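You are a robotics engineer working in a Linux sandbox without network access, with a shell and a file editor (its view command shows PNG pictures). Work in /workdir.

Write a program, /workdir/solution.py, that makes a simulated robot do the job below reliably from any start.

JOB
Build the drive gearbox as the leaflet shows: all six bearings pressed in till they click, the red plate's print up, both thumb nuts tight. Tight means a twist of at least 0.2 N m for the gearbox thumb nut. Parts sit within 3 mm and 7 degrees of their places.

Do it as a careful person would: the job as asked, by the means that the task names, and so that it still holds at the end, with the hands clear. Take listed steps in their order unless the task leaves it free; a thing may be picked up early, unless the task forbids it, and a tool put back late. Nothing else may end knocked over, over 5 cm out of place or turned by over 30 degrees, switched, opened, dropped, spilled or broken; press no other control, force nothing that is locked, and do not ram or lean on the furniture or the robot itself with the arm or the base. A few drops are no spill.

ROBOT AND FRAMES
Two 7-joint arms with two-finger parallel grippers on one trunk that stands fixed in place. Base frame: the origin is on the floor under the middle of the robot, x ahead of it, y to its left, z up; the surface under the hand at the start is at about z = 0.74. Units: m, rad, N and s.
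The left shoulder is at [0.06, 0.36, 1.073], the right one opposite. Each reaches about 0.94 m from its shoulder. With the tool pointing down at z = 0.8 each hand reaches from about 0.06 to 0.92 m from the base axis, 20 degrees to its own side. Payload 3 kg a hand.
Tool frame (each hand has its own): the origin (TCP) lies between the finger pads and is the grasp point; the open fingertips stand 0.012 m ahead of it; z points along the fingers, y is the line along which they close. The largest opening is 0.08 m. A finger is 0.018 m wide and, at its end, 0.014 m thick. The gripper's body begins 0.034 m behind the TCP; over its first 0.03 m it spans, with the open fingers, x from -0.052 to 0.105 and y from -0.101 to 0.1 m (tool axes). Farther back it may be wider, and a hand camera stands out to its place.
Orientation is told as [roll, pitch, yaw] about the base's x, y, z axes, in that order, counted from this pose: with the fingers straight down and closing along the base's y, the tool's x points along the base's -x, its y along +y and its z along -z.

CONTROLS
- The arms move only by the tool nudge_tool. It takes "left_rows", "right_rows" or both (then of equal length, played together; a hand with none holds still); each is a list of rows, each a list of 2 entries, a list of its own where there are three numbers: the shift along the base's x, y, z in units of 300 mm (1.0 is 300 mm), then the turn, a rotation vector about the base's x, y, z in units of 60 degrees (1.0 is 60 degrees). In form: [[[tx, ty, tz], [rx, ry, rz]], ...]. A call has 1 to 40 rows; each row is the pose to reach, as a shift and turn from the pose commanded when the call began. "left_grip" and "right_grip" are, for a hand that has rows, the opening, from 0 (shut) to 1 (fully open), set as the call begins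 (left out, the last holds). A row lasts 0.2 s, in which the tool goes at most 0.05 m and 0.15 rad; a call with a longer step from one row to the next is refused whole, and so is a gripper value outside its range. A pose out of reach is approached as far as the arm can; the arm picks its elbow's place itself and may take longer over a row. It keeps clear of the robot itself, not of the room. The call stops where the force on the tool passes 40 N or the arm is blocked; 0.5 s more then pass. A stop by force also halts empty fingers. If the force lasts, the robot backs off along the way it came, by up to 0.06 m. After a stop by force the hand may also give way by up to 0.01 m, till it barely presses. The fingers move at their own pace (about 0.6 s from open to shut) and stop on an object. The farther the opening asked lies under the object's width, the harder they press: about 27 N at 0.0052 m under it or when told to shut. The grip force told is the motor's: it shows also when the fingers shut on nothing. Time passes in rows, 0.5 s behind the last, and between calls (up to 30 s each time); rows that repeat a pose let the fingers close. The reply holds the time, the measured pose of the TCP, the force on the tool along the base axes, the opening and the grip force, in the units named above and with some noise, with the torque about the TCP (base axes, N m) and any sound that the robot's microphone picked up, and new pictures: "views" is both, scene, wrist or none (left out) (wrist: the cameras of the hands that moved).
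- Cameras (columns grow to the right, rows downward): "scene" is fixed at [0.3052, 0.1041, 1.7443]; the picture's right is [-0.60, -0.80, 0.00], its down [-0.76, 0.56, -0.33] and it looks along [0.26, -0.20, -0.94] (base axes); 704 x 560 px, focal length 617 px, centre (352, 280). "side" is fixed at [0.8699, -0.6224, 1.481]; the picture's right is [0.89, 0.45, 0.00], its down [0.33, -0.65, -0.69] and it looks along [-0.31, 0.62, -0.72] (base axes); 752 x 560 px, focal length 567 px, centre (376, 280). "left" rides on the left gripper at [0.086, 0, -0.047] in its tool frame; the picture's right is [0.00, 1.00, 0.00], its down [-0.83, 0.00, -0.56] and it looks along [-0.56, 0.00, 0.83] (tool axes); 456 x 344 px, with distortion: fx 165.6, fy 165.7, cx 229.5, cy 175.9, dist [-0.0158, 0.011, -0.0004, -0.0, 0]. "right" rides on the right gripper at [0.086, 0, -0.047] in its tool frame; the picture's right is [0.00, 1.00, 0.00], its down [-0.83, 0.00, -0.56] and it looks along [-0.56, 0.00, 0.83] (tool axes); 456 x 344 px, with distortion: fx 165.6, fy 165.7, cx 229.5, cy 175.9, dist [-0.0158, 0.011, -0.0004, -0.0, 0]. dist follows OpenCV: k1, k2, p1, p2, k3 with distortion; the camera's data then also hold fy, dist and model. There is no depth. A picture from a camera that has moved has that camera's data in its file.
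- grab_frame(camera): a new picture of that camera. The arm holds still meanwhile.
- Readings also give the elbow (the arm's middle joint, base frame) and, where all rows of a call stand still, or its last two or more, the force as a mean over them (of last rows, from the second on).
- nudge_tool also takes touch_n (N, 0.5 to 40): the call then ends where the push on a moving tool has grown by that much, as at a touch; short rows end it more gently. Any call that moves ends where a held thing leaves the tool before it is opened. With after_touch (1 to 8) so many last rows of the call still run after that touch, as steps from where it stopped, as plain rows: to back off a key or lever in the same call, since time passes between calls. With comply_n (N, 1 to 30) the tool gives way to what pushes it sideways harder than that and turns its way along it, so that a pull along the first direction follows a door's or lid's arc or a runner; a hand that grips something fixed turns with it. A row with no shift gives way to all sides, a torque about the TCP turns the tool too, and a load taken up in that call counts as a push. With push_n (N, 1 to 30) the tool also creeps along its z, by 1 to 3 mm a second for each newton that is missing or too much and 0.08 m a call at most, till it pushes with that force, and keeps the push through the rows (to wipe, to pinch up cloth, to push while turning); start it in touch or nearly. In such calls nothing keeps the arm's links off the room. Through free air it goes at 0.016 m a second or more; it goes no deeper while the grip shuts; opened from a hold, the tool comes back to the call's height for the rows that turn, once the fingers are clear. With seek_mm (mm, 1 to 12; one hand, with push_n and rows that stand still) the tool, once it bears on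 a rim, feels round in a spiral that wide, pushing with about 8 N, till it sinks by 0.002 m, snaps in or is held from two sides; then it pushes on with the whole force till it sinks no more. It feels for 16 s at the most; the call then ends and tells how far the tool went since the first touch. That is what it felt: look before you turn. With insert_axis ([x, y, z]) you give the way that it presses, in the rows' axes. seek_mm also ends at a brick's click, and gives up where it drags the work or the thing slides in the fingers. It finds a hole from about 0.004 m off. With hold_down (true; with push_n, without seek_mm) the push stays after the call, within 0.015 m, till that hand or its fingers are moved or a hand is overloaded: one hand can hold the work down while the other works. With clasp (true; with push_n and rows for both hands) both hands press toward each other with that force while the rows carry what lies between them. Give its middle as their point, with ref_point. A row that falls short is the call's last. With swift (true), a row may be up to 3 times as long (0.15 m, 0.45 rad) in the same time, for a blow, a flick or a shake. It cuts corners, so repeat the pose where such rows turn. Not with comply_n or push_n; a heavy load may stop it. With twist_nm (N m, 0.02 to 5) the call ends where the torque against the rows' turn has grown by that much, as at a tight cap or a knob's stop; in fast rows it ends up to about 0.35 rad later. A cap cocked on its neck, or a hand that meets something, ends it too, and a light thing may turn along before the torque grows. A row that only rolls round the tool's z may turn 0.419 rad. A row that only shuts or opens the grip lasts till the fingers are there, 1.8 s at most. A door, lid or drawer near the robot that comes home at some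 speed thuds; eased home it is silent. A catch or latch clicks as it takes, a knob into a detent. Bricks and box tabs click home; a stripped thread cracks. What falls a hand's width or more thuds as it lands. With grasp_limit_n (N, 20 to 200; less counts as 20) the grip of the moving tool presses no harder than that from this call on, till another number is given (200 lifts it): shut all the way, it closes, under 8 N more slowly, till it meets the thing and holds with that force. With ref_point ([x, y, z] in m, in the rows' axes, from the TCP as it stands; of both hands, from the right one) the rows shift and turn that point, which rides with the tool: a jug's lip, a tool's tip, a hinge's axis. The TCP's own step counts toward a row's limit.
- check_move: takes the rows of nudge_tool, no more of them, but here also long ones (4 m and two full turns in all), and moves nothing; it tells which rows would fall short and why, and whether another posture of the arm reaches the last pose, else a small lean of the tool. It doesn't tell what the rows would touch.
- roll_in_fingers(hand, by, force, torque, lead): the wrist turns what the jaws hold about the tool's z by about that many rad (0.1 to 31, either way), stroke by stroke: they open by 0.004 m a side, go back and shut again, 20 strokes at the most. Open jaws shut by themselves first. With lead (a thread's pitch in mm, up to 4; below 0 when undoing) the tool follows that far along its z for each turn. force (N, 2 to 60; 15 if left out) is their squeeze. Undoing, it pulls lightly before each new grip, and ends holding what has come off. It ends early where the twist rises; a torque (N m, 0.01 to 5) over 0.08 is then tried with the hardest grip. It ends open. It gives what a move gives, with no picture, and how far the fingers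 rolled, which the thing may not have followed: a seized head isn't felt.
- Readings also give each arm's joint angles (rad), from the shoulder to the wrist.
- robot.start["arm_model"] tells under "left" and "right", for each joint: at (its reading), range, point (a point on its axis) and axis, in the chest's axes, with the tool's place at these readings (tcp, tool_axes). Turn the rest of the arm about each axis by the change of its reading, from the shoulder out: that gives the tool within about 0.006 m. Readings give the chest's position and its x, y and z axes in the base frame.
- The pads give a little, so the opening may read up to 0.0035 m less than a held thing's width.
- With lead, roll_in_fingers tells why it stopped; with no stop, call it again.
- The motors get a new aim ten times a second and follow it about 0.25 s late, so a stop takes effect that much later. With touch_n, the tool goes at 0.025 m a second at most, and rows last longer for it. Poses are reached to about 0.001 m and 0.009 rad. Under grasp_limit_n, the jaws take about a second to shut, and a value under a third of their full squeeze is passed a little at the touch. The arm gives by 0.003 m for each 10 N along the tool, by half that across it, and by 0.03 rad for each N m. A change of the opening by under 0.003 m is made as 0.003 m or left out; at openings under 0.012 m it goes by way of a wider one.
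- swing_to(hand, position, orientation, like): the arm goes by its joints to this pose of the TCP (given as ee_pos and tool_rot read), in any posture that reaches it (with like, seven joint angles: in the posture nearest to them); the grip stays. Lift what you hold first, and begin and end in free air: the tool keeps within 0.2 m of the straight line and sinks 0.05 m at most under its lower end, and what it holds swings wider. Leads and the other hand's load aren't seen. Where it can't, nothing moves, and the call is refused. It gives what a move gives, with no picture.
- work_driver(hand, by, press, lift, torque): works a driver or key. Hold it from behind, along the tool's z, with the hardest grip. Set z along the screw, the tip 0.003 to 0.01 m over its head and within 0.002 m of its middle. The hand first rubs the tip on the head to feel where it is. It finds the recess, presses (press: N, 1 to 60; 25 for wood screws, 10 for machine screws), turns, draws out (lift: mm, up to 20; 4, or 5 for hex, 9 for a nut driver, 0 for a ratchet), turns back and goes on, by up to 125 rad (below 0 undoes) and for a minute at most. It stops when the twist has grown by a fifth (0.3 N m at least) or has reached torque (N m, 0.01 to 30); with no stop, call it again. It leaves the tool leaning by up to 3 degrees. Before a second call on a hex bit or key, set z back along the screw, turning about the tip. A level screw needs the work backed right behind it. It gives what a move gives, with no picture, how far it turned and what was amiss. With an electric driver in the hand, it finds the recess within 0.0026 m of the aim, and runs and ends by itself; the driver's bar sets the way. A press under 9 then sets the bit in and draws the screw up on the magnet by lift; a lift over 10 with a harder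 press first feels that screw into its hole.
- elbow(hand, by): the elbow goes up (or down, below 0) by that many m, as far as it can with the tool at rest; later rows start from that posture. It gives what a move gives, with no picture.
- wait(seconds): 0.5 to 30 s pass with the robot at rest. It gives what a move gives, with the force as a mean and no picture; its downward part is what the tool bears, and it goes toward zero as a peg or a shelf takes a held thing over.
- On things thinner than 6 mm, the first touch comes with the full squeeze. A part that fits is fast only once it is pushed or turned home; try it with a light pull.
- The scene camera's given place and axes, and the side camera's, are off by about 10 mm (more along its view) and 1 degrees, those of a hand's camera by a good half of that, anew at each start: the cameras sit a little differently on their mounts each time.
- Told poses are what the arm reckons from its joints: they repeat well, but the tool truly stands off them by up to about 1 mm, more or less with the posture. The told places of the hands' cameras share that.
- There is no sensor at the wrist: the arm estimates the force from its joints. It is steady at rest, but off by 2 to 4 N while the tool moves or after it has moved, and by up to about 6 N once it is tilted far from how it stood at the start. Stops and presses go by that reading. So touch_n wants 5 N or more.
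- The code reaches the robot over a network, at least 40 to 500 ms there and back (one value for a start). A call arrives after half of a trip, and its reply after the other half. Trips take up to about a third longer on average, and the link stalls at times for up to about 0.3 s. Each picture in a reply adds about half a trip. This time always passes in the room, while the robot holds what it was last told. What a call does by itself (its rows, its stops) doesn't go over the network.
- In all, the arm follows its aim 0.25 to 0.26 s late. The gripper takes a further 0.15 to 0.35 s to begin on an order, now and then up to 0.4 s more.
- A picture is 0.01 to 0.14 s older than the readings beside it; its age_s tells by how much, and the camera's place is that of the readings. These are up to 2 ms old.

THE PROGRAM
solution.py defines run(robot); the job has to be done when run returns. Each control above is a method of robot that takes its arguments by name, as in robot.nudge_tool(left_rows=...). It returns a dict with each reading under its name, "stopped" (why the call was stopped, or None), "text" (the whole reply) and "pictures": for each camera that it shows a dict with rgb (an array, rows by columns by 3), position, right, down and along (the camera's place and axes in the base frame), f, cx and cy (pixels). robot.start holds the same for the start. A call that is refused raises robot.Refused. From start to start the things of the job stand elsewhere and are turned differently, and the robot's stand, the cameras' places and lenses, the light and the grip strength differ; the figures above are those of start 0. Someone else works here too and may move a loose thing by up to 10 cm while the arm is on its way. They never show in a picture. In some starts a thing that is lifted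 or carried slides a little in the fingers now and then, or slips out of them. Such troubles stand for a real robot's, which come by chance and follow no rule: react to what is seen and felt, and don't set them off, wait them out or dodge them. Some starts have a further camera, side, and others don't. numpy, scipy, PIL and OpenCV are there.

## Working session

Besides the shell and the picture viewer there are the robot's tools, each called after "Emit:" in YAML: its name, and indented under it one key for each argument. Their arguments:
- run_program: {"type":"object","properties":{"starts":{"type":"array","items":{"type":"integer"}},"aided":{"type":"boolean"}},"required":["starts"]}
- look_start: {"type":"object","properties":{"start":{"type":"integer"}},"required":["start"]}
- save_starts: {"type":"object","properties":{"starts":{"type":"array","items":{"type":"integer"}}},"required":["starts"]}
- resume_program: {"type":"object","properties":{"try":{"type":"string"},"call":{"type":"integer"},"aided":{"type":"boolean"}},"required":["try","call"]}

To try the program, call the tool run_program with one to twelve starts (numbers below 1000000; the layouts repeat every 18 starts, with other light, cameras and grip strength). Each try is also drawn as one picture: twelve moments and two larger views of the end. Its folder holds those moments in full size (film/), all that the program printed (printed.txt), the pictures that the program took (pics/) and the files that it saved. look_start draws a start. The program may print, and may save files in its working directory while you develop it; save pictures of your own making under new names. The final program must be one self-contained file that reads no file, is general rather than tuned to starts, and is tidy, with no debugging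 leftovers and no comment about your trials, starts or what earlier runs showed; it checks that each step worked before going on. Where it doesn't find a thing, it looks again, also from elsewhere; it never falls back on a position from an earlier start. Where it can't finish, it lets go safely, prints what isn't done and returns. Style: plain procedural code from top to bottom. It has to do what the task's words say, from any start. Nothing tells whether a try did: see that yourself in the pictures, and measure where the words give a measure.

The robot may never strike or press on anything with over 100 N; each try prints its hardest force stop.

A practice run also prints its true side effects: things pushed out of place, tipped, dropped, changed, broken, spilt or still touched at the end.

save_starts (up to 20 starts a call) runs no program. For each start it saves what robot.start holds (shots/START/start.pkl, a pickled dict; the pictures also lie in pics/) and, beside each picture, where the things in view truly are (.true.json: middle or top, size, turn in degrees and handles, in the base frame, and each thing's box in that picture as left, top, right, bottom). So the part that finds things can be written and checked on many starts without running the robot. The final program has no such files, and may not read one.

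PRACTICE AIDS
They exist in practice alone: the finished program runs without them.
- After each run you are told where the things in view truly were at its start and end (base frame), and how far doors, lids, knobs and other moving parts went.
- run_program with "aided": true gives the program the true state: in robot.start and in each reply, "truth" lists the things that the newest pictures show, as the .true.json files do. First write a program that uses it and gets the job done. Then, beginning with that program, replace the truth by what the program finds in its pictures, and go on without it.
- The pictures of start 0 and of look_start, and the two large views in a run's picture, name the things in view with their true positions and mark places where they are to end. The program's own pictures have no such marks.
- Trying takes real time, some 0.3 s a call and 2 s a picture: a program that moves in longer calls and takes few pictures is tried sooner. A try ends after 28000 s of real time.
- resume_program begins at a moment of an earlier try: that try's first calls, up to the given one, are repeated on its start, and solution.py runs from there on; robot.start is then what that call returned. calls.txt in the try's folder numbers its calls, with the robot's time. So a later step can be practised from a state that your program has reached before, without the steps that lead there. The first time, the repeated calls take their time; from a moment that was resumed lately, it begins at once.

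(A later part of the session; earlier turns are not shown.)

```bash
cd /workdir; cat src/a_head.py src/b_wander.py
```

```text
"""Builds the drive gearbox of the leaflet with two arms, the scene camera and the hand cameras."""
from itertools import product
from types import SimpleNamespace

import cv2
import numpy as np
from scipy import ndimage
from scipy.optimize import least_squares
from scipy.sparse import csr_matrix
from scipy.sparse.csgraph import dijkstra
from scipy.spatial import cKDTree
from scipy.spatial.transform import Rotation

MM = 0.001
TABLE = 0.74
RACK, STAND = 0.747, 0.754   # the heights at which the long shaft and the plate are laid out


# ---------------------------------------------------------------- the kit
# A shape is an array of upright rounded boxes, one a row: x, y, half length and half width of
# the straight sides, corner radius, bottom, top. A row without height is a line on a face.

def disc(radius, bottom, top=None, x=0.0, y=0.0):
    return [x, y, 0, 0, radius, bottom, bottom if top is None else top]


def shape(*rows):
    return np.array(rows, float).reshape(-1, 7) * MM


def ring_part(colour, radius, height, bore, width, hold=14.7):
    return SimpleNamespace(colour=colour, radius=radius * MM, height=height * MM, bore=bore * MM,
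                           width=width * MM, hold=hold * MM,
                           shape=shape(disc(radius, 0, height), disc(bore, height)))


def shaft_part(height, hold):
    return SimpleNamespace(colour='grey', radius=7.3 * MM, height=height * MM, bore=0.0,
                           width=12.7 * MM, hold=hold * MM,
                           shape=shape(disc(4.75, 0, 10.5), disc(6.8, 10.5, 36), disc(4.75, 36, height - 0.6),
                                       disc(4.2, height)))


# width: between the fingers; hold: height of the TCP over the part's foot when it is gripped
KIT = {
    'bearing': ring_part('grey', 15.7, 9, 4.85, 30.3, hold=14.5),
    'short shaft': shaft_part(48, hold=37),
    'long shaft': shaft_part(66, hold=40),
    'small black gear': ring_part('dark', 12.5, 12, 6.85, 23.3),
    'large black gear': ring_part('dark', 27.5, 12, 6.85, 54.3),
    'small bronze gear': ring_part('bronze', 15, 12, 6.85, 28.6),
    'large bronze gear': ring_part('bronze', 25, 12, 6.85, 49.2),
    'spacer': ring_part('light', 10.5, 13.5, 6.85, 19.6),
    'standoff': ring_part('blue', 7.8, 29.4, 3.15, 15.0, hold=28),
    'nut': ring_part('green', 12.6, 13, 3.15, 24.4, hold=17.5),
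}
KIT['bearing'].shape = shape(disc(14.25, 0, 7), disc(15.7, 7, 9), disc(11.7, 9), disc(9.2, 9), disc(4.85, 9))

# The frames of the base and of the plate lie in the middle hole, with x toward OUT.
SPOTS = {'IN': (-40.5, 0), 'MID': (0, 0), 'OUT': (40.5, 0), 'IN stud': (-75.8, -14), 'OUT stud': (82.2, 14)}
HOLES, STUDS = ('IN', 'MID', 'OUT'), ('IN stud', 'OUT stud')
KIT['base'] = SimpleNamespace(
    colour='dark', height=14 * MM,
    shape=shape([2.3, 0, 91, 30, 6, 6, 14], *[disc(14.35, 14, None, *SPOTS[s]) for s in HOLES],
                *[disc(2.6, 14, 63.3, *SPOTS[s]) for s in STUDS]))
KIT['plate'] = SimpleNamespace(
    colour='red', height=6 * MM, width=16.8 * MM, hold=13.9 * MM,
    shape=shape([3.2, 0, 88, 23, 6, 0, 6], *[disc(14.2, 6, None, *SPOTS[s]) for s in HOLES],
                *[disc(2.85, 6, None, *SPOTS[s]) for s in STUDS]))


def step(kind, spot, entry, release, seat):
    """Heights of the part's foot: where it first meets its place, is let go, and ends."""
    return SimpleNamespace(kind=kind, spot=spot, at=np.array([*SPOTS[spot], 0]) * MM,
                           entry=entry * MM, release=release * MM, seat=seat * MM)


LEAFLET = [
    *[step('bearing', spot, 14, 12, 7.5) for spot in HOLES],
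    step('short shaft', 'IN', 16.5, 6, 6),
    step('short shaft', 'MID', 16.5, 6, 6),
    step('long shaft', 'OUT', 16.5, 6, 6),
    step('small black gear', 'IN', 54, 16.5, 16.5),
    step('large black gear', 'MID', 54, 16.5, 16.5),
    step('spacer', 'OUT', 72, 29, 16.5),
    step('spacer', 'IN', 54, 28.5, 28.5),
    step('small bronze gear', 'MID', 54, 28.5, 28.5),
    step('large bronze gear', 'OUT', 72, 30, 30),
    *[step('standoff', spot, 63.3, 14, 14) for spot in STUDS],
    step('plate', 'MID', 63.3, 56, 43.4),
    step('bearing', 'IN', 54, 48, 43),
    step('bearing', 'MID', 54, 48, 43),
    step('bearing', 'OUT', 72, 48, 43),
    *[step('nut', spot, 63.3, 56.5, 49.4) for spot in STUDS],
]
SHOULDER = 42 * MM   # where the hexagon of a seated shaft ends
ONE_WAY_UP = ('bearing', 'long shaft', 'plate')


# ---------------------------------------------------------------- geometry
# A pose is x, y, z of the foot, and yaw.

def about_z(angle):
    return Rotation.from_euler('z', angle).as_matrix()


def about_y(angle):
    return Rotation.from_euler('y', angle).as_matrix()


def wrapped(angle):
    return (angle + np.pi) % (2 * np.pi) - np.pi


def placed(points, pose):
    return np.asarray(points) @ about_z(pose[3]).T + pose[:3]


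def outside(row, x, y):
    """How far x, y lie outside the footprint of one row of a shape."""
    return np.hypot(np.maximum(abs(x - row[0]) - row[2], 0), np.maximum(abs(y - row[1]) - row[3], 0)) - row[4]


def rim(row):
    """Points round the footprint of one row of a shape, and their outward normals."""
    x, y, half_x, half_y, radius = row[:5]
    count = 4 * int(np.clip(radius / MM, 3, 12))
    angle = (np.arange(count) + 0.5) * 2 * np.pi / count
    normals = np.c_[np.cos(angle), np.sin(angle)]
    points = np.sign(normals) * [half_x, half_y] + radius * normals
    for normal in np.array([[1, 0], [-1, 0], [0, 1], [0, -1]]):
        along = abs(normal[::-1]) * [half_x, half_y]
        side = np.linspace(-along, along, int(along.sum() / MM)) + normal * [half_x + radius, half_y + radius]
        points, normals = np.vstack([points, side]), np.vstack([normals, np.tile(normal, (len(side), 1))])
    return points + [x, y], normals


def covers(solids, pose, points, margin):
    """Which points lie over or near the footprint of the solids at this pose."""
    x, y, _ = np.moveaxis((np.asarray(points) - pose[:3]) @ about_z(pose[3]), -1, 0)
    return np.min([outside(row, x, y) for row in solids], axis=0) < margin


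def shifted(solids, by):
    return solids + [by[0], by[1], 0, 0, 0, by[2], by[2]]


def tops(solids):
    """Points all over the tops of the solids."""
    points = []
    for row in solids[solids[:, 6] > solids[:, 5]]:
        reach = row[2:4] + row[4]
        x, y = np.mgrid[-reach[0]:reach[0]:4 * MM, -reach[1]:reach[1]:4 * MM].reshape(2, -1) + row[:2, None]
        xy = np.vstack([np.c_[x, y][outside(row, x, y) < 0], rim(row)[0]])
        points.append(np.c_[xy, np.full(len(xy), row[6])])
    return np.vstack(points)


def hidden(points, eye, solids):
    """Which points the solids hide from the eye."""
    result = np.zeros(len(points), bool)
    for row in solids[solids[:, 6] > solids[:, 5]]:
        low = np.maximum(points[:, 2] + 0.5 * MM, row[5])
        heights = np.linspace(low, row[6], 4 + int((row[6] - row[5]) / (2 * MM)))
        share = (heights - points[:, 2]) / (eye[2] - points[:, 2])
        x, y = (points[:, k] + share * (eye[k] - points[:, k]) for k in (0, 1))
        result |= (low < row[6]) & (outside(row, x, y) < -0.5 * MM).any(axis=0)
    return result


def contours(solids, eye):
    """Points on the edges of the solids that face the eye, and the edges' directions."""
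    points, tangents = [], []
    for row in solids:
        xy, normals = rim(row)
        along = np.c_[-normals[:, 1], normals[:, 0], np.zeros(len(xy))]
        points.append(np.c_[xy, np.full(len(xy), row[6])])
        tangents.append(along)
        if row[6] == row[5]:
            continue
        facing = np.sum((eye[:2] - xy) * normals, axis=1) > 0
        points.append(np.c_[xy, np.full(len(xy), row[5])][facing][::2])
        tangents.append(along[facing][::2])
        toward = eye[:2] - row[:2]
        if row[2] == 0 and np.hypot(*toward) > 2 * row[4]:
            heights = np.arange(row[5] + MM, row[6], 1.5 * MM)
            for side in (-1, 1):
                angle = np.arctan2(toward[1], toward[0]) + side * np.arccos(row[4] / np.hypot(*toward))
                foot = row[:2] + row[4] * np.array([np.cos(angle), np.sin(angle)])
                points.append(np.c_[np.tile(foot, (len(heights), 1)), heights])
                tangents.append(np.tile([0, 0, 1.0], (len(heights), 1)))
    return np.vstack(points), np.vstack(tangents)



# ---------------------------------------------------------------- seeing a part that has fallen
# Things are pairs of solids and their pose. A lie is the middle of a part and the matrix of its axes.

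def part_model(kit):
    """A part about its middle: its rims, the flanks of its outline, and points on its skin.

    A rim point has its direction and the normals of its two faces, a point of the skin its normal.
    """
    solids, rims, skin = kit.shape[kit.shape[:, 6] > kit.shape[:, 5]], [], []
    for row in kit.shape:
        solid, ring = row[6] > row[5], list(zip(*rim(row)))
        for z, up in ((row[6], 1), (row[5] * solid, -1)):
            if not any(other[4] > row[4] and other[5] < z + up * 0.1 * MM < other[6] for other in solids):
                rims += [[*point, z, -normal[1], normal[0], 0, *normal * solid, 0, 0, 0, up]
                         for point, normal in ring[::2 if solid else 3]]
                skin += [[*point - normal * min(2 * MM, row[4] / 4), z, 0, 0, up] for point, normal in ring[::3] if solid]
        for z in np.arange(row[5] + 2 * MM, row[6] - MM, 5 * MM):
            skin += [[*point, z, *normal, 0] for point, normal in ring[::1 + len(ring) // 13]]
    flanks = [[side * row[4], z - kit.height / 2] for row in solids if row[2] == 0
              for z in np.arange(row[5] + MM, row[6], 1.5 * MM) for side in (-1, 1)]
    rims, skin = np.array(rims, np.float32).reshape(-1, 4, 3), np.array(skin, np.float32).reshape(-1, 2, 3)
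    rims[:, 0, 2] -= kit.height / 2
    skin[:, 0, 2] -= kit.height / 2
    return SimpleNamespace(rims=rims, flanks=np.array(flanks, np.float32).reshape(-1, 2),
                           skin=np.random.default_rng(0).permutation(skin))


def evidence(view, colour, things):
    """The edges and the colour in a picture that known things don't explain, and those things' heights."""
    ceiling, labels = np.full(view.hand.shape, TABLE - 0.01, np.float32), np.zeros(view.hand.shape, np.int32)
    explained = np.zeros(view.hand.shape, np.uint8)
    rows = [(row, pose) for solids, pose in things for row in solids]
    slices = [(z + pose[2], label, placed(np.insert(rim(row)[0], 2, z, axis=1), pose))
              for label, (row, pose) in enumerate(rows, 1) for z in np.arange(row[6], row[5], -2 * MM)]
    for z, label, points in sorted(slices, key=lambda piece: piece[0]):
        if ((points - view.eye) @ view.axes[:, 2]).min() > 0.01:
            outline = cv2.convexHull(project(view, points).round().astype(np.int32))
            cv2.fillConvexPoly(ceiling, outline, z)
            cv2.fillConvexPoly(labels, outline, label)
    for solids, pose in things:
        eye = (view.eye - pose[:3]) @ about_z(pose[3])
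        points, _ = contours(solids, eye)
        pixels = project(view, placed(points[~hidden(points, eye, solids)], pose))
        explained[tuple(pixels[in_picture(view, pixels)].round().astype(int).T[::-1])] = 1
    unexplained = 1 - cv2.dilate(explained, np.ones((5, 5)))
    layers = edges(view).reshape(8, *view.hand.shape)
    soft, sharp = (np.vstack([(cv2.GaussianBlur(layer, (0, 0), size) - cv2.GaussianBlur(layer, (0, 0), 2.5 + size))
                              * unexplained for layer in layers]) * gain for size, gain in ((1.5, 2.0), (0.3, 1.0)))
    tint = colour_maps(tones(view), view.hand == 0)[colour]
    labels = np.where(labels > 0, labels, ndimage.maximum_filter(labels, 5))
    for label in np.unique(labels[labels > 0]):
        own = tones(view)[labels == label]
        tint[labels == label] *= ramp(np.linalg.norm(own - np.median(own, axis=0), axis=1), 0.2, 0.4)
    ceiling[view.hand > 0] = ceiling[[0, -1]] = ceiling[:, [0, -1]] = 2
    return SimpleNamespace(view=view, soft=soft, sharp=sharp, ceiling=ceiling, tint=tint)


def in_sight(sight, points):
    """The pixels of the points, and which of them no known thing hides."""
    pixels = project(sight.view, points)
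    return pixels, sample(sight.ceiling, pixels, cv2.INTER_NEAREST) < points[..., 2] + 2 * MM


def colour_support(sights, skin, middles, axes):
    """For each lie of a part, how much of its upper side shows its colour."""
    turned = axes.transpose(0, 2, 1)
    points, normals = middles[:, None] + skin[:, 0] @ turned, skin[:, 1] @ turned
    upper, total, weight = normals[..., 2] > 0.3, 0, 0
    for sight in sights:
        pixels, shown = in_sight(sight, points)
        shown &= upper & ((normals @ (sight.view.eye - middles)[..., None])[..., 0] > 0.03)
        total, weight = total + (sample(sight.tint, pixels) * shown).sum(axis=1), weight + shown.sum(axis=1)
    return total / np.maximum(weight, 0.4 * len(sights) * np.maximum(upper.sum(axis=1), 2))


def edge_support(sights, rims, flanks, middles, axes, sharp):
    """For each lie of a part, how strong the edges are along its contours."""
    turned, total, weight = axes.transpose(0, 2, 1), 0, 0
    along = np.concatenate([rims[:, 1] @ turned, np.repeat(turned[:, 2:], len(flanks), axis=1)], axis=1)
    for sight in sights:
        toward = (sight.view.eye - middles)[:, None] @ axes
        across = np.cross([0, 0, 1], toward) / np.hypot(toward[..., :1], toward[..., 1:2] + 1e-9)
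        sides = across * flanks[:, :1] + flanks[:, 1:] * [0, 0, 1]
        points = middles[:, None] + np.concatenate([rims[:, 0] @ turned, sides @ turned], axis=1)
        pixels, shown = in_sight(sight, points)
        shown[:, :len(rims)] &= np.maximum(toward[:, 0] @ rims[:, 2].T, toward[:, 0] @ rims[:, 3].T) > 0
        dx, dy = np.moveaxis(project(sight.view, points + MM * along) - pixels, -1, 0)
        pixels[..., 1] += np.round(np.arctan2(dx, -dy) * 8 / np.pi) % 8 * len(sight.ceiling)
        total += (sample(sight.sharp if sharp else sight.soft, pixels) * shown).sum(axis=1)
        weight += shown.sum(axis=1)
    return total / np.maximum(weight, 0.25 * len(sights) * (len(rims) + len(flanks)))


def find_lie(views, kind, things, middle, half, place):
    """The likeliest lie of a part within `half` of `middle`, on the table or on known things; and its score.

    `place` is the pose of the part's seat in the gearbox, into which it may have sunk.
    """
    kit, random, step = KIT[kind], np.random.default_rng(0), 1.5 * MM
    model, sights = part_model(kit), [evidence(view, kit.colour, things) for view in views]
    size = max(kit.shape[:, 2:5].sum(axis=1).max(), kit.height / 2)
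    reach = half + size + 0.01
    cells = np.moveaxis(np.mgrid[-reach:reach:step, -reach:reach:step, 0:1][..., 0], 0, -1) + [*middle[:2], 0]
    ground = np.full(cells.shape[:2], TABLE, np.float32)
    for solids, pose in things:
        x, y, _ = np.moveaxis((cells - pose[:3]) @ about_z(pose[3]), -1, 0)
        for row in solids[solids[:, 6] > solids[:, 5]]:
            ground = np.maximum(ground, np.where(outside(row, x, y) < 0, np.float32(pose[2] + row[6]), 0))
    pit = np.where(covers(kit.shape, place, cells, 2 * MM), np.minimum(ground, np.float32(place[2])), ground)
    pit = cv2.erode(pit, np.ones((3, 3)))
    hull = model.rims[model.rims[:, 2].any(axis=1), 0][::3]

    def over(heights, middles, axes):
        points = middles[:, None] + hull @ axes.transpose(0, 2, 1)
        under = sample(heights, (points - cells[0, 0])[..., 1::-1] / step, cv2.INTER_NEAREST)
        return (points[..., 2] - under).min(axis=1)

    def rate(middles, axes, count, sharp):
        every = 1 + len(model.rims) // count
        edge = edge_support(sights, model.rims[::every], model.flanks[::every | 1], middles, axes, sharp)
        sunk, afloat = ramp(over(pit, middles, axes), -1.5 * MM, -6 * MM), ramp(over(ground, middles, axes), 2 * MM, 0.02)
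        return 4 * edge + 0.5 * colour_support(sights, model.skin[:count], middles, axes) - 0.6 * sunk - 0.2 * afloat

    def fallen(spots):
        """Lies at these spots, turned at random and resting on the ground."""
        count = len(spots)
        tilt = np.where(random.random(count) < 0.4, random.uniform(0, np.pi / 2, count),
                        random.choice([0, 0, np.pi / 2, np.pi / 2, np.pi / 2, np.pi], count))
        heading, spin = random.uniform(0, 2 * np.pi, (2, count))
        axes = Rotation.from_euler('ZYZ', np.c_[heading, tilt / (6 if kind == 'plate' else 1), spin]).as_matrix()
        middles = np.c_[spots, np.zeros(count)]
        middles[:, 2] = -over(ground, middles, axes) - random.exponential(2 * MM, count) * (tilt % (np.pi / 2) > 0)
        return middles, axes

    # Lies are drawn at random, then round the best so far, and the best of these climb on.
    seated = place[:3] + np.linspace([0, 0, 0], [0, 0, 0.045], 60) + [0, 0, kit.height / 2]
    found = [(seated, np.tile(about_z(place[3]), (60, 1, 1)))]
    found[0] += (rate(*found[0], 30, False),)
    spread_out = 1 + int(800 * half ** 2)
    for batch in range(spread_out + 4):
        spots = middle[:2] + random.uniform(-half, half, (6000, 2))
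        if batch >= spread_out:
            middles, _, scores = map(np.concatenate, zip(*found))
            spots = random.choice(middles[np.argsort(-scores)[:300], :2], 6000) + random.normal(0, size / 4, (6000, 2))
        middles, axes = fallen(spots)
        best = np.argsort(-colour_support(sights, model.skin[:20], middles, axes) - 0.2 * random.random(6000))[:1000]
        found.append((middles[best], axes[best], rate(middles[best], axes[best], 30, False)))
    middles, axes, scores = map(np.concatenate, zip(*found))
    for keep, children, spread in ((400, 8, 2.5), (200, 10, 2), (100, 12, 1.5), (60, 16, 1.5), (40, 16, 1), (30, 20, 1),
                                   (20, 24, 0.7), (12, 30, 0.5), (8, 40, 0.4), (5, 60, 0.25), (3, 80, 0.15)):
        best = np.argsort(-scores)[:keep]
        noise = random.normal(0, spread * MM, (2, keep, children, 3)) * random.random((2, keep, children, 1))
        noise[:, :, 0] = 0
        middles = (middles[best, None] + noise[0]).reshape(-1, 3)
        turns = Rotation.from_rotvec(1.5 * noise[1].reshape(-1, 3) / size).as_matrix()
        axes = turns @ np.repeat(axes[best], children, axis=0)
        scores = rate(middles, axes, 200 if spread < 1 else 60, spread <= 1)
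        best = scores.reshape(keep, children).argmax(axis=1) + children * np.arange(keep)
        middles, axes, scores = middles[best], axes[best], scores[best]
    return middles[scores.argmax()], axes[scores.argmax()], float(scores.max())
```

```bash
cd /workdir; cat src/c_motion.py src/e_plan.py
```

```text
# ---------------------------------------------------------------- moving
# A tool pose is x, y, z, yaw (not wrapped), pitch and roll. A positive pitch lifts the camera.

SIDES = {'left': 1, 'right': -1}
FAST, CARRY, NEAR, SLOW = 0.24, 0.16, 0.04, 0.0075   # m/s
HEADROOM = 12 * MM            # under a part that is carried
TIPS = 12.4 * MM              # from the TCP to the fingertips
WRIST_TURN = (-3.2, 1.6)      # the part of the last joint's range in which the arm keeps its posture
# Boxes round the hand, in the tool's axes: least and greatest x, least and greatest |y|, front z.
# The y of the fingers counts from the pad.
FINGER = np.array([[-9, 9, 0, 14.5, 12.4], [-10, 10, 0, 17, -4], [-10, 10, 0, 21, -10], [-11, 11, 0, 27, -19]]) * MM
PALM = np.array([[-20, 20, -101, 101, -30.5], [-52, 105, -23, 23, -45], [-33, 33, -101, 101, -45],
                 [-60, 60, -60, 60, -100]]) * MM


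class Setback(Exception):
    """Something went otherwise than planned, and the step has to be begun anew."""


def tool(position, yaw, pitch=0.0):
    return np.array([*position[:3], yaw, pitch, 0.0])


def at_height(pose, z):
    return np.array([*pose[:2], z, *pose[3:]])


def turn_of(pose):
    return Rotation.from_euler('xyz', pose[:2:-1])


def tool_axes(pose):
    return turn_of(pose).as_matrix() * [-1, 1, -1]


def shoulder_of(hand):
    return np.array([0.06, 0.36 * SIDES[hand], 1.073])


def yaws_at(hand, position, count=19):
    """The yaws that the hand can take at this place, from the least to the greatest."""
    x, y = position[:2] - shoulder_of(hand)[:2]
    return np.sort(np.arctan2(y, x) + SIDES[hand] * np.linspace(*WRIST_TURN, count))


def spare_reach(hand, pose):
    """How much farther the arm could stretch at this pose; below zero it is out of reach."""
    axis = tool_axes(pose)[:, 2]
    flange = pose[:3] - 0.207 * axis - shoulder_of(hand)
    along = flange @ axis
    stretch = np.hypot(along, np.linalg.norm(flange - along * axis) - 0.088)
    fold = np.hypot(*flange[:2]) - 0.28
    return min(0.712 - stretch, 3 * fold, SIDES[hand] * pose[1] + 0.34)


def lowest_height(pitch):
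    """The least height of the TCP at which the hand keeps off the table."""
    finger, palm = ((boxes[:, 4:] * np.cos(pitch) - boxes[:, :2] * np.sin(pitch)).max() for boxes in (FINGER, PALM))
    return TABLE + max(finger + 1.5 * MM, palm + 3 * MM)


def clearance(points, pose, opening):
    """The least distance from the hand to the points, which are the tops of things."""
    near = points[np.hypot(*(points[:, :2] - pose[:2]).T) < 0.17 + 0.12 * abs(pose[4])]
    if abs(pose[4]) > 0.1:   # a leaning hand can also meet the sides of things
        near = np.vstack([near[near[:, 2] - drop > TABLE] - [0, 0, drop] for drop in np.arange(0, 0.06, 0.008)])
    x, y, z = ((near - pose[:3]) @ tool_axes(pose)).T
    boxes = np.vstack([FINGER + [0, 0, opening / 2, opening / 2, 0], PALM])[:, :, None]
    gaps = np.array([np.maximum(boxes[:, 0] - x, x - boxes[:, 1]),
                     np.maximum(boxes[:, 2] - abs(y), abs(y) - boxes[:, 3]), z - boxes[:, 4]])
    return (np.linalg.norm(np.maximum(gaps, 0), axis=0) + np.minimum(gaps.max(axis=0), 0)).min(initial=0.1)


def note(job, reply):
    job.read.update(reply)
    job.heard += str(reply.get('heard', ''))


def where(job, hand):
    """The measured pose of the tool."""
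    roll, pitch, yaw = job.read[hand + '_tool_rot']
    near = job.aim[hand][3]
    return np.array([*job.read[hand + '_ee_pos'], near + wrapped(yaw - near), pitch, roll])


def move(job, hand, *legs, opening=None, turn_rate=0.7, rest=0, **options):
    """Takes the tool along legs of (pose, speed). Returns whether a touch or a twist ended it."""
    poses = [job.aim[hand]]
    for goal, speed in legs:
        change = goal - poses[-1]
        seconds = max(np.linalg.norm(change[:3]) / speed, np.linalg.norm(change[3:]) / turn_rate)
        poses += list(np.linspace(poses[-1], goal, 2 + int(seconds / 0.2))[1:])
    poses = poses[1:] + poses[-1:] * max(rest, not legs)
    if opening is not None:
        options[hand + '_grip'] = min(opening / 0.08, 1)
    for first in range(0, len(poses), 40):
        start, some = job.aim[hand], poses[first:first + 40]
        rows = [[((pose - start)[:3] / 0.3).tolist(),
                 ((turn_of(pose) * turn_of(start).inv()).as_rotvec() / (np.pi / 3)).tolist()] for pose in some]
        reply = job.robot.nudge_tool(**{hand + '_rows': rows}, **options)
        note(job, reply)
        short = 'out of reach' in reply['text'] and np.linalg.norm(where(job, hand)[:3] - some[-1][:3]) > 8 * MM
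        if not reply['stopped'] and not short:
            job.aim[hand] = some[-1]
            continue
        job.aim[hand] = (start + some[-1]) / 2
        job.aim[hand] = where(job, hand)
        if short or 'left the tool' in reply['stopped'] or not ('asked' in reply['stopped'] or 'seek_mm' in options):
            raise Setback(reply['stopped'] or 'the arm fell short')
        if 'touch_n' in options:
            job.aim[hand] = at_height(start, job.aim[hand][2])
        return True
    return False


def settle(job, hand, goal, within, speed=NEAR):
    """Goes to a pose and takes out what the joints' friction leaves."""
    move(job, hand, (goal, speed), rest=1)
    for _ in range(3):
        error = goal - where(job, hand)
        if np.hypot(*error[:2]) < within:
            return
        move(job, hand, (job.aim[hand] + error * [0.6, 0.6, 0.5, 0.6, 0, 0], NEAR))


def feel_down(job, hand, z):
    """Sinks slowly to z or till something bears the tool; returns the height that it reached."""
    move(job, hand, (at_height(job.aim[hand], z), SLOW), touch_n=7)
    return where(job, hand)[2]


def set_fingers(job, hand, opening):
    """Opens or shuts the fingers, and returns the width at which they stand."""
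    move(job, hand, opening=opening, rest=2)
    return job.read[hand + '_grip_width']


def rise(job, z=0.84):
    move(job, job.busy, (at_height(job.aim[job.busy], max(job.aim[job.busy][2], z)), CARRY / 2))


def park(job):
    """Takes the hand that is at work out of the way and out of the scene camera's view."""
    hand = job.busy
    if hand:
        here = job.aim[hand]
        rest = tool([0.3, 0.53 * SIDES[hand], 1.0], 0)
        if here[2] < 0.97:
            inward = np.r_[(shoulder_of(hand) - here[:3])[:2] * (spare_reach(hand, here) < 0.06) / 15, 0, 0, 0, 0]
            move(job, hand, (at_height(here, max(here[2], 0.85)), CARRY / 2), (at_height(here + inward, 0.98), FAST))
        try:
            note(job, job.robot.swing_to(hand=hand, position=rest[:3].tolist(), orientation=[0, 0, 0],
                                         like=[-0.6, -0.6, 0, 2.6, 0, 1.1, -0.6]))
            job.aim[hand] = rest
            job.aim[hand] = where(job, hand)
        except job.robot.Refused:
            move(job, hand, (rest, FAST))
        job.busy = None


def held_points(job, pose):
    """Points all over the held part when the tool is at this pose."""
    return placed(job.held.body @ about_y(pose[4] - job.held.pitch).T, pose)


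def lifted(job, pose, points, opening, margin):
    """The pose, raised till the hand and what it holds are clear of the points."""
    pose = at_height(pose, max(pose[2], lowest_height(pose[4]) + margin))
    if job.held:
        body = held_points(job, pose)
        near = points[np.hypot(*(points[:, :2] - pose[:2]).T) < 0.14]
        under = cKDTree(body[:, :2]).query(near[:, :2], distance_upper_bound=1.5 * margin)[0] < 1
        pose[2] += max(near[under, 2].max(initial=TABLE + 6 * MM) + HEADROOM - body[:, 2].min(), 0)
    while clearance(points, pose, opening) < margin:
        pose[2] += 3 * MM
    return pose


def route(job, hand, start, goal, points):
    """The corners of a way on which the held part keeps over the bare table where it can."""
    grid = np.mgrid[0.28:0.93:0.01, -0.55:0.56:0.01].reshape(2, -1).T
    gaps = cKDTree(points[:, :2]).query(grid)[0] - np.hypot(*job.held.body[:, :2].T).max()
    distance = np.hypot(*(grid - shoulder_of(hand)[:2]).T)
    tolls = 1 + 5 * ramp(gaps, 0.025, 0.005) + 100 * ((distance > 0.77) | (distance < 0.3))
    nodes = cKDTree(grid)
    one, other = nodes.query_pairs(0.023, output_type='ndarray').T
    costs = np.hypot(*(grid[one] - grid[other]).T) * (tolls[one] + tolls[other])
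    first, last = nodes.query([start[:2], goal[:2]])[1]
    _, following = dijkstra(csr_matrix((costs, (one, other)), shape=(len(grid),) * 2), False, last, True)
    way = [first]
    while way[-1] != last:
        way.append(following[way[-1]])
    return cv2.approxPolyDP(grid[way].astype(np.float32), 0.008, False)[1:-1, 0]


def travel(job, hand, goal, opening=None, margin=10 * MM):
    """Goes to a pose over everything that stands between, and no higher than that takes."""
    if job.busy != hand:
        park(job)
    job.busy = hand
    points, start = obstacles(job), job.aim[hand]
    width = max(opening or 0, job.read[hand + '_grip_width'])
    roundabout = job.held and job.held.kind != 'plate' and not start[4:].round(1).any() and margin >= 10 * MM
    corners = np.array([start[:2], *(route(job, hand, start, goal, points) if roundabout else []), goal[:2]])
    lengths = np.r_[0, np.cumsum(np.hypot(*np.diff(corners, axis=0).T) + 1e-6)]
    count = 2 + int(max(lengths[-1] / (1.5 * margin), np.linalg.norm((goal - start)[3:]) / 0.2))
    path = np.linspace(start, goal, count)
    path[:, :2] = np.array([np.interp(np.linspace(0, lengths[-1], count), lengths, side) for side in corners.T]).T
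    path[:, 2] = np.minimum(path[:, 2], goal[2] if job.held else np.inf)
    heights = np.array([lifted(job, pose, points, width, margin)[2] for pose in path])
    heights = ndimage.maximum_filter1d(heights, 3 if job.held else 1)
    peak = heights.argmax()
    path[:, 2] = np.r_[np.maximum.accumulate(heights[:peak]), np.maximum.accumulate(heights[peak:][::-1])[::-1]]
    speed = CARRY if job.held else FAST
    legs = [(path[0], speed / 2)] if path[0, 2] > start[2] + MM else []
    bends = np.r_[abs(np.diff(path[:, :3], 2, axis=0)).max(axis=1, initial=0) > MM, True]
    legs += [(pose, speed) for pose in path[1:][bends]] + [(goal, speed / 2)]
    move(job, hand, *legs, opening=opening)


def hand_view(job, hand):
    """What the hand's camera sees once the arm is at rest, and which pixels the hand itself covers."""
    move(job, hand)
    view = as_view(job.robot.grab_frame(camera=hand)['pictures'][hand], job.errors[hand])
    view.hand = hand_mask(view, where(job, hand), job.read[hand + '_grip_width'])
    return view


def hand_mask(view, pose, opening):
    jaw = opening / 2 / MM
    side = np.array([[9, jaw + 15, 12.4], [10, jaw + 22, -10], [11, jaw + 28, -19], [20, jaw + 40, -30.5],
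                     [20, 101, -30.5], [20, 101, -45]]) * MM
    outline = project(view, pose[:3] + np.vstack([side, side[::-1] * [1, -1, 1]]) @ tool_axes(pose).T)
    covered = cv2.fillPoly(np.zeros(view.picture['rgb'].shape[:2], np.uint8), [outline.round().astype(np.int32)], 1)
    return cv2.dilate(covered, np.ones((9, 9)))


def held_pose(job, pose):
    """The pose of the held part when the tool is at this pose."""
    return np.r_[placed(job.held.offset[:3], pose), pose[3] + job.held.offset[3]]


def tool_for(offset, pose, pitch):
    """The tool's pose that puts a part, which lies at this offset from the TCP, at this pose."""
    yaw = pose[3] - offset[3]
    return tool(pose[:3] - about_z(yaw) @ offset[:3], yaw, pitch)


# ---------------------------------------------------------------- choosing a grasp
# A grasp has a part, a hand, the tool's pose, and the part's offset from the TCP.

SWEEP = np.radians(33)   # how far a gear is turned either way to find the hexagon
STEEP = np.radians(62)   # the greatest pitch at which the hand still gets near the table


def crowding(room):
    """What it costs to have so little room round the hand."""
    return (max(14 * MM - room, 0) / (5 * MM)) ** 2


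def whim(job):
    """A chance cost that grows with the setbacks of this step, so that other ways get tried."""
    return 0.4 * min(job.setbacks, 8) * job.random.random()


def grasps(job, part, hand, pitches=(0.0,)):
    """The ways in which the hand can take the part, each with its cost."""
    kit, points = KIT[part.kind], obstacles(job, part)
    yaws = yaws_at(hand, part.pose)
    if part.kind == 'plate':
        across = part.pose[3] + np.pi / 2 + np.pi * np.arange(-3, 3)
        yaws = across[(across > yaws[0]) & (across < yaws[-1])]
    for pitch in pitches:
        rise = max(kit.hold - 12 * MM * abs(np.sin(pitch)), lowest_height(pitch) - part.pose[2])
        for yaw in yaws:
            offset = np.array([-7.5 * MM * np.sin(pitch), 0, -rise, part.pose[3] - yaw])
            if part.kind == 'plate':
                offset[:2] += (about_z(offset[3]) @ [-SPOTS['IN'][0] / 2 * MM, 0, 0])[:2]
            pose = tool_for(offset, part.pose, pitch)
            spare = spare_reach(hand, pose)
            if spare < 0:
                continue
            above = points[points[:, 2] > max(part.pose[2], pose[2] - TIPS - 4 * MM)]
            room = clearance(above, pose, kit.width + 10 * MM)
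            if room > -4 * MM:
                turn = abs(yaw - job.aim[hand][3])
                cost = crowding(room) + 0.15 * turn + 4 * abs(pitch) + 40 * max(0.025 - spare, 0) + (hand != job.busy)
                yield SimpleNamespace(part=part, hand=hand, pose=pose, offset=offset, cost=cost + whim(job))


def is_hexagonal(kind):
    return 'gear' in kind or kind == 'spacer'


def approaches(job, step, hand):
    """The yaws at which the hand can put the step's part in its place, each with its cost."""
    kit, points = KIT[step.kind], obstacles(job)
    target = spot_of(job, step, step.release + kit.hold)
    if step.kind == 'plate':
        target[:2] = placed([SPOTS['IN'][0] / 2 * MM, 0, 0], job.base)[:2]
    spare = spare_reach(hand, tool(target, 0))
    least, greatest = yaws_at(hand, target, 2)
    points = points[points[:, 2] > target[2] - TIPS]
    sweep = SWEEP if is_hexagonal(step.kind) else 0
    resting = at_height(target, TABLE + SHOULDER + kit.hold - 3 * MM)
    for yaw in job.base[3] + np.radians(np.arange(-450, 540, 180 if step.kind == 'plate' else 15)):
        if spare < 0 or not least + sweep / 2 < yaw < greatest - sweep / 2:
            continue
        room = min([clearance(points, tool(target, yaw), kit.width + 9 * MM)]
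                   + [clearance(points, tool(resting, yaw + turn), kit.width) for turn in (-sweep, sweep) if sweep])
        camera = placed([-0.086, 0, 0], tool(target, yaw))
        cost = crowding(room) + 10 * np.hypot(*(camera - job.base[:3])[:2]) + 60 * max(0.03 - spare, 0)
        if room > -2 * MM:
            yield yaw, cost + whim(job)


def choose(job, step):
    """The best grasp from which the step's part can go straight to its place, or None."""
    options = []
    for hand in job.calibrated:
        ways = list(approaches(job, step, hand))
        for part in [part for part in job.parts if part.kind == step.kind and ways]:
            for grasp in grasps(job, part, hand):
                for yaw, cost in ways:
                    if grasp.cost < 7 and (step.kind != 'plate' or np.cos(yaw + grasp.offset[3] - job.base[3]) > 0.999):
                        options.append((grasp.cost + cost + 0.1 * abs(yaw - grasp.pose[3]), grasp, yaw))
    return min(options, key=lambda option: option[0])[1:] if options else None


def choose_fetch(job, step):
    """The best grasp of the step's part, leaning if need be."""
    pitches = np.radians([0, -6, -11, -16, -20, 12, 18, 24, 30, 36])
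    options = [grasp for part in job.parts if part.kind == step.kind
               for hand in job.calibrated for grasp in grasps(job, part, hand, pitches)]
    if not options:
        raise Setback(f'no hand can take the {step.kind}')
    return min(options, key=lambda grasp: grasp.cost)


def body_of(kind):
    """Points all over a part, about its foot."""
    kit, model = KIT[kind], part_model(KIT[kind])
    return np.vstack([tops(kit.shape), np.vstack([model.rims[:, 0], model.skin[:, 0]]) + [0, 0, kit.height / 2]])


def holds_on(kind, middle, axes):
    """The ways to grip a fallen part: the point, the part's axis and its width there, and the tool's yaws."""
    kit = KIT[kind]
    if kind == 'plate':
        yaws = np.arctan2(axes[1, 0], axes[0, 0]) + np.pi * np.arange(-2.5, 3)
        return [(middle + axes[:, 0] * SPOTS[spot][0] / 2 * MM, axes[:, 2], kit.width, yaws) for spot in ('IN', 'OUT')]
    holds = []
    for axis in [axes[:, 2]] if kind in ONE_WAY_UP else [axes[:, 2], -axes[:, 2]]:
        heading, foot = np.arctan2(axis[1], axis[0]), middle - axis * kit.height / 2
        heights = {'short shaft': (29, 19), 'long shaft': (29, 19, 50), 'standoff': (24, 15)}.get(kind)
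        points = [foot + axis * height * MM for height in heights] if heights else [middle]
        yaws = heading + np.radians(np.arange(-540, 540, 15))
        yaws = yaws[abs(axis[1] * np.cos(yaws) - axis[0] * np.sin(yaws)) < (0.12 if heights else 0.45)]
        holds += [(point, axis, kit.width, yaws) for point in points]
        if abs(axis[2]) < 0.3:   # a part on its side can also be moved by its two ends
            holds.append((middle, axis, kit.height, heading + np.pi * np.arange(-2.5, 3)))
    return holds


def turn_upright(kind, pitch, axis, height):
    """The pitch at which to put a part down, and the cost of that.

    The part is gripped at this pitch and this height over its foot; its axis is given in the tool's heading.
    """
    if abs(axis[1]) > 0.8:
        return pitch, 6
    tilt = np.arctan2(axis[0], axis[2]) - 2 * np.pi * (axis[2] < 0 < axis[0] < 0.5)
    upright, tall, cost = pitch - tilt, KIT[kind].height > 0.02, 6 * abs(axis[1])
    if tall and not -0.4 < upright < STEEP:   # it is laid on its side, to be gripped better
        final = upright + np.sign(tilt) * np.pi / 2
        return final, cost + 4 + 50 * abs(final - np.clip(final, -0.53, STEEP))
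    if kind == 'plate':
        return np.clip(upright, -0.4, 0.4), cost + 30 * max(abs(upright) - 0.3, 0)
    final = np.clip(upright, -0.4, STEEP if tall or upright > 2 else 0.85)
    drop = max(lowest_height(final) - TABLE - height - 3 * MM, 0)
    return final, cost + 2 * abs(upright - final) + 500 * drop * tall


def choose_rescue(job, kind, middle, axes):
    """The best grasp of a part that lies anyhow."""
    kit, points, options = KIT[kind], obstacles(job), []
    body = middle + (body_of(kind) - [0, 0, kit.height / 2]) @ axes.T
    for hand in job.calibrated:
        least, greatest = yaws_at(hand, middle, 2)
        for point, axis, width, yaws in holds_on(kind, middle, axes):
            for yaw, pitch in product(yaws[(yaws > least) & (yaws < greatest)], np.radians([0, -15, -30, 15, 30])):
                final, cost = turn_upright(kind, pitch, axis @ about_z(yaw), (point - middle) @ axis + kit.height / 2)
                cost += abs(pitch) + (hand != job.busy) + whim(job)
                for up, aside in product((3, 7, 10.5), (0,) if kind == 'plate' else (0, -4.5, 4.5)):
                    pose = tool(point + np.array([aside * np.cos(yaw), aside * np.sin(yaw), up]) * MM, yaw, pitch)
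                    options.append(SimpleNamespace(hand=hand, pose=pose, width=width, final=final, axis=axis, body=body,
                                                   cost=cost + 0.03 * up + 0.15 * abs(aside)))
    best = SimpleNamespace(cost=25)
    for grasp in sorted(options, key=lambda grasp: grasp.cost):
        pose = grasp.pose
        if grasp.cost < best.cost and pose[2] > lowest_height(pose[4]) - 1.5 * MM and spare_reach(grasp.hand, pose) > 0:
            pose[2] = max(pose[2], lowest_height(pose[4]))
            above = points[points[:, 2] > pose[2] - 0.025]
            room = min(clearance(above, pose, grasp.width + gap) for gap in (9 * MM, 0))
            grasp.cost += (max(4 * MM - room, 0) / (2 * MM)) ** 2
            if grasp.cost < best.cost and (kind == 'plate' or clearance(body, pose, grasp.width + 0.015) > MM):
                best = grasp
    if best.cost == 25:
        raise Setback(f'no hand can get at the fallen {kind}')
    return best


def free_place(job, pitch):
    """The tool's pose at which to lay the held part down: in the open, and easy to take again."""
    hand, held, here, points = job.busy, job.held, job.aim[job.busy], obstacles(job)
    tree, body = cKDTree(points[:, :2]), held_points(job, tool(np.zeros(3), 0, pitch))
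    z = max(TABLE - body[:, 2].min(), lowest_height(pitch))
    axis = about_y(pitch - held.pitch) @ held.axis
    lying = KIT[held.kind].height > 0.02 and abs(axis[2]) < 0.7
    finishers = {other: [yaw for yaw, _ in approaches(job, next_step(job, held.kind), other)] for other in job.calibrated}
    options = []
    for place in np.mgrid[0.36:0.79:0.02, -0.44:0.47:0.02].reshape(2, -1).T:
        gap = tree.query(place)[0]
        if gap < 0.03:
            continue
        near = [other for other in finishers if spare_reach(other, tool([*place, 0.76], 0)) > 0.04]
        leads = np.array([yaw - job.base[3] - yaws_at(other, place, 2).mean() for other in near for yaw in finishers[other]])
        outward = np.arctan2(*(place - shoulder_of(hand)[:2])[::-1])
        for yaw in yaws_at(hand, place, 13):
            easy = len(leads) and (held.kind != 'plate' or abs(wrapped(yaw + held.offset[3] + leads)).min() < 2)
            cost = 3 * np.hypot(*(place - here[:2])) + 0.2 * abs(yaw - here[3]) + 8 * (not easy) + 60 * max(0.06 - gap, 0)
            if pitch < 0.7 or abs(yaw - outward) < 0.9:
                options.append((cost + whim(job), tool([*place, z], yaw, pitch)))
    least, best = np.inf, None
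    for cost, pose in sorted(options, key=lambda option: option[0]):
        if cost >= least or min(spare_reach(hand, pose), spare_reach(hand, tool(pose + [0, 0, 0.06, 0, 0, 0], 0))) < 0.02:
            continue
        gap = tree.query(placed(body[::5], pose)[:, :2])[0].min()
        cost += 100 * max(0.04 - gap, 0) + 20 * (gap < 0.012)
        poses = [pose]
        if lying:   # it is to be gripped next with the hand leaning over its top
            yaws = yaws_at(hand, pose, 2)
            turn = wrapped(pose[3] + np.arctan2(-axis[1], -axis[0]) - yaws.mean())
            poses.append(tool([*pose[:2], lowest_height(-0.52)], yaws.mean() + turn, -0.52))
            cost += 5 * (abs(turn) > 2 or spare_reach(hand, poses[1]) < 0.02)
        if cost < least:
            cost += sum(crowding(clearance(points[points[:, 2] > TABLE], pose, held.width + 10 * MM)) for pose in poses)
        if cost < least:
            least, best = cost, poses[0]
    if least > 25:
        raise Setback('no free place on the table')
    return best
```

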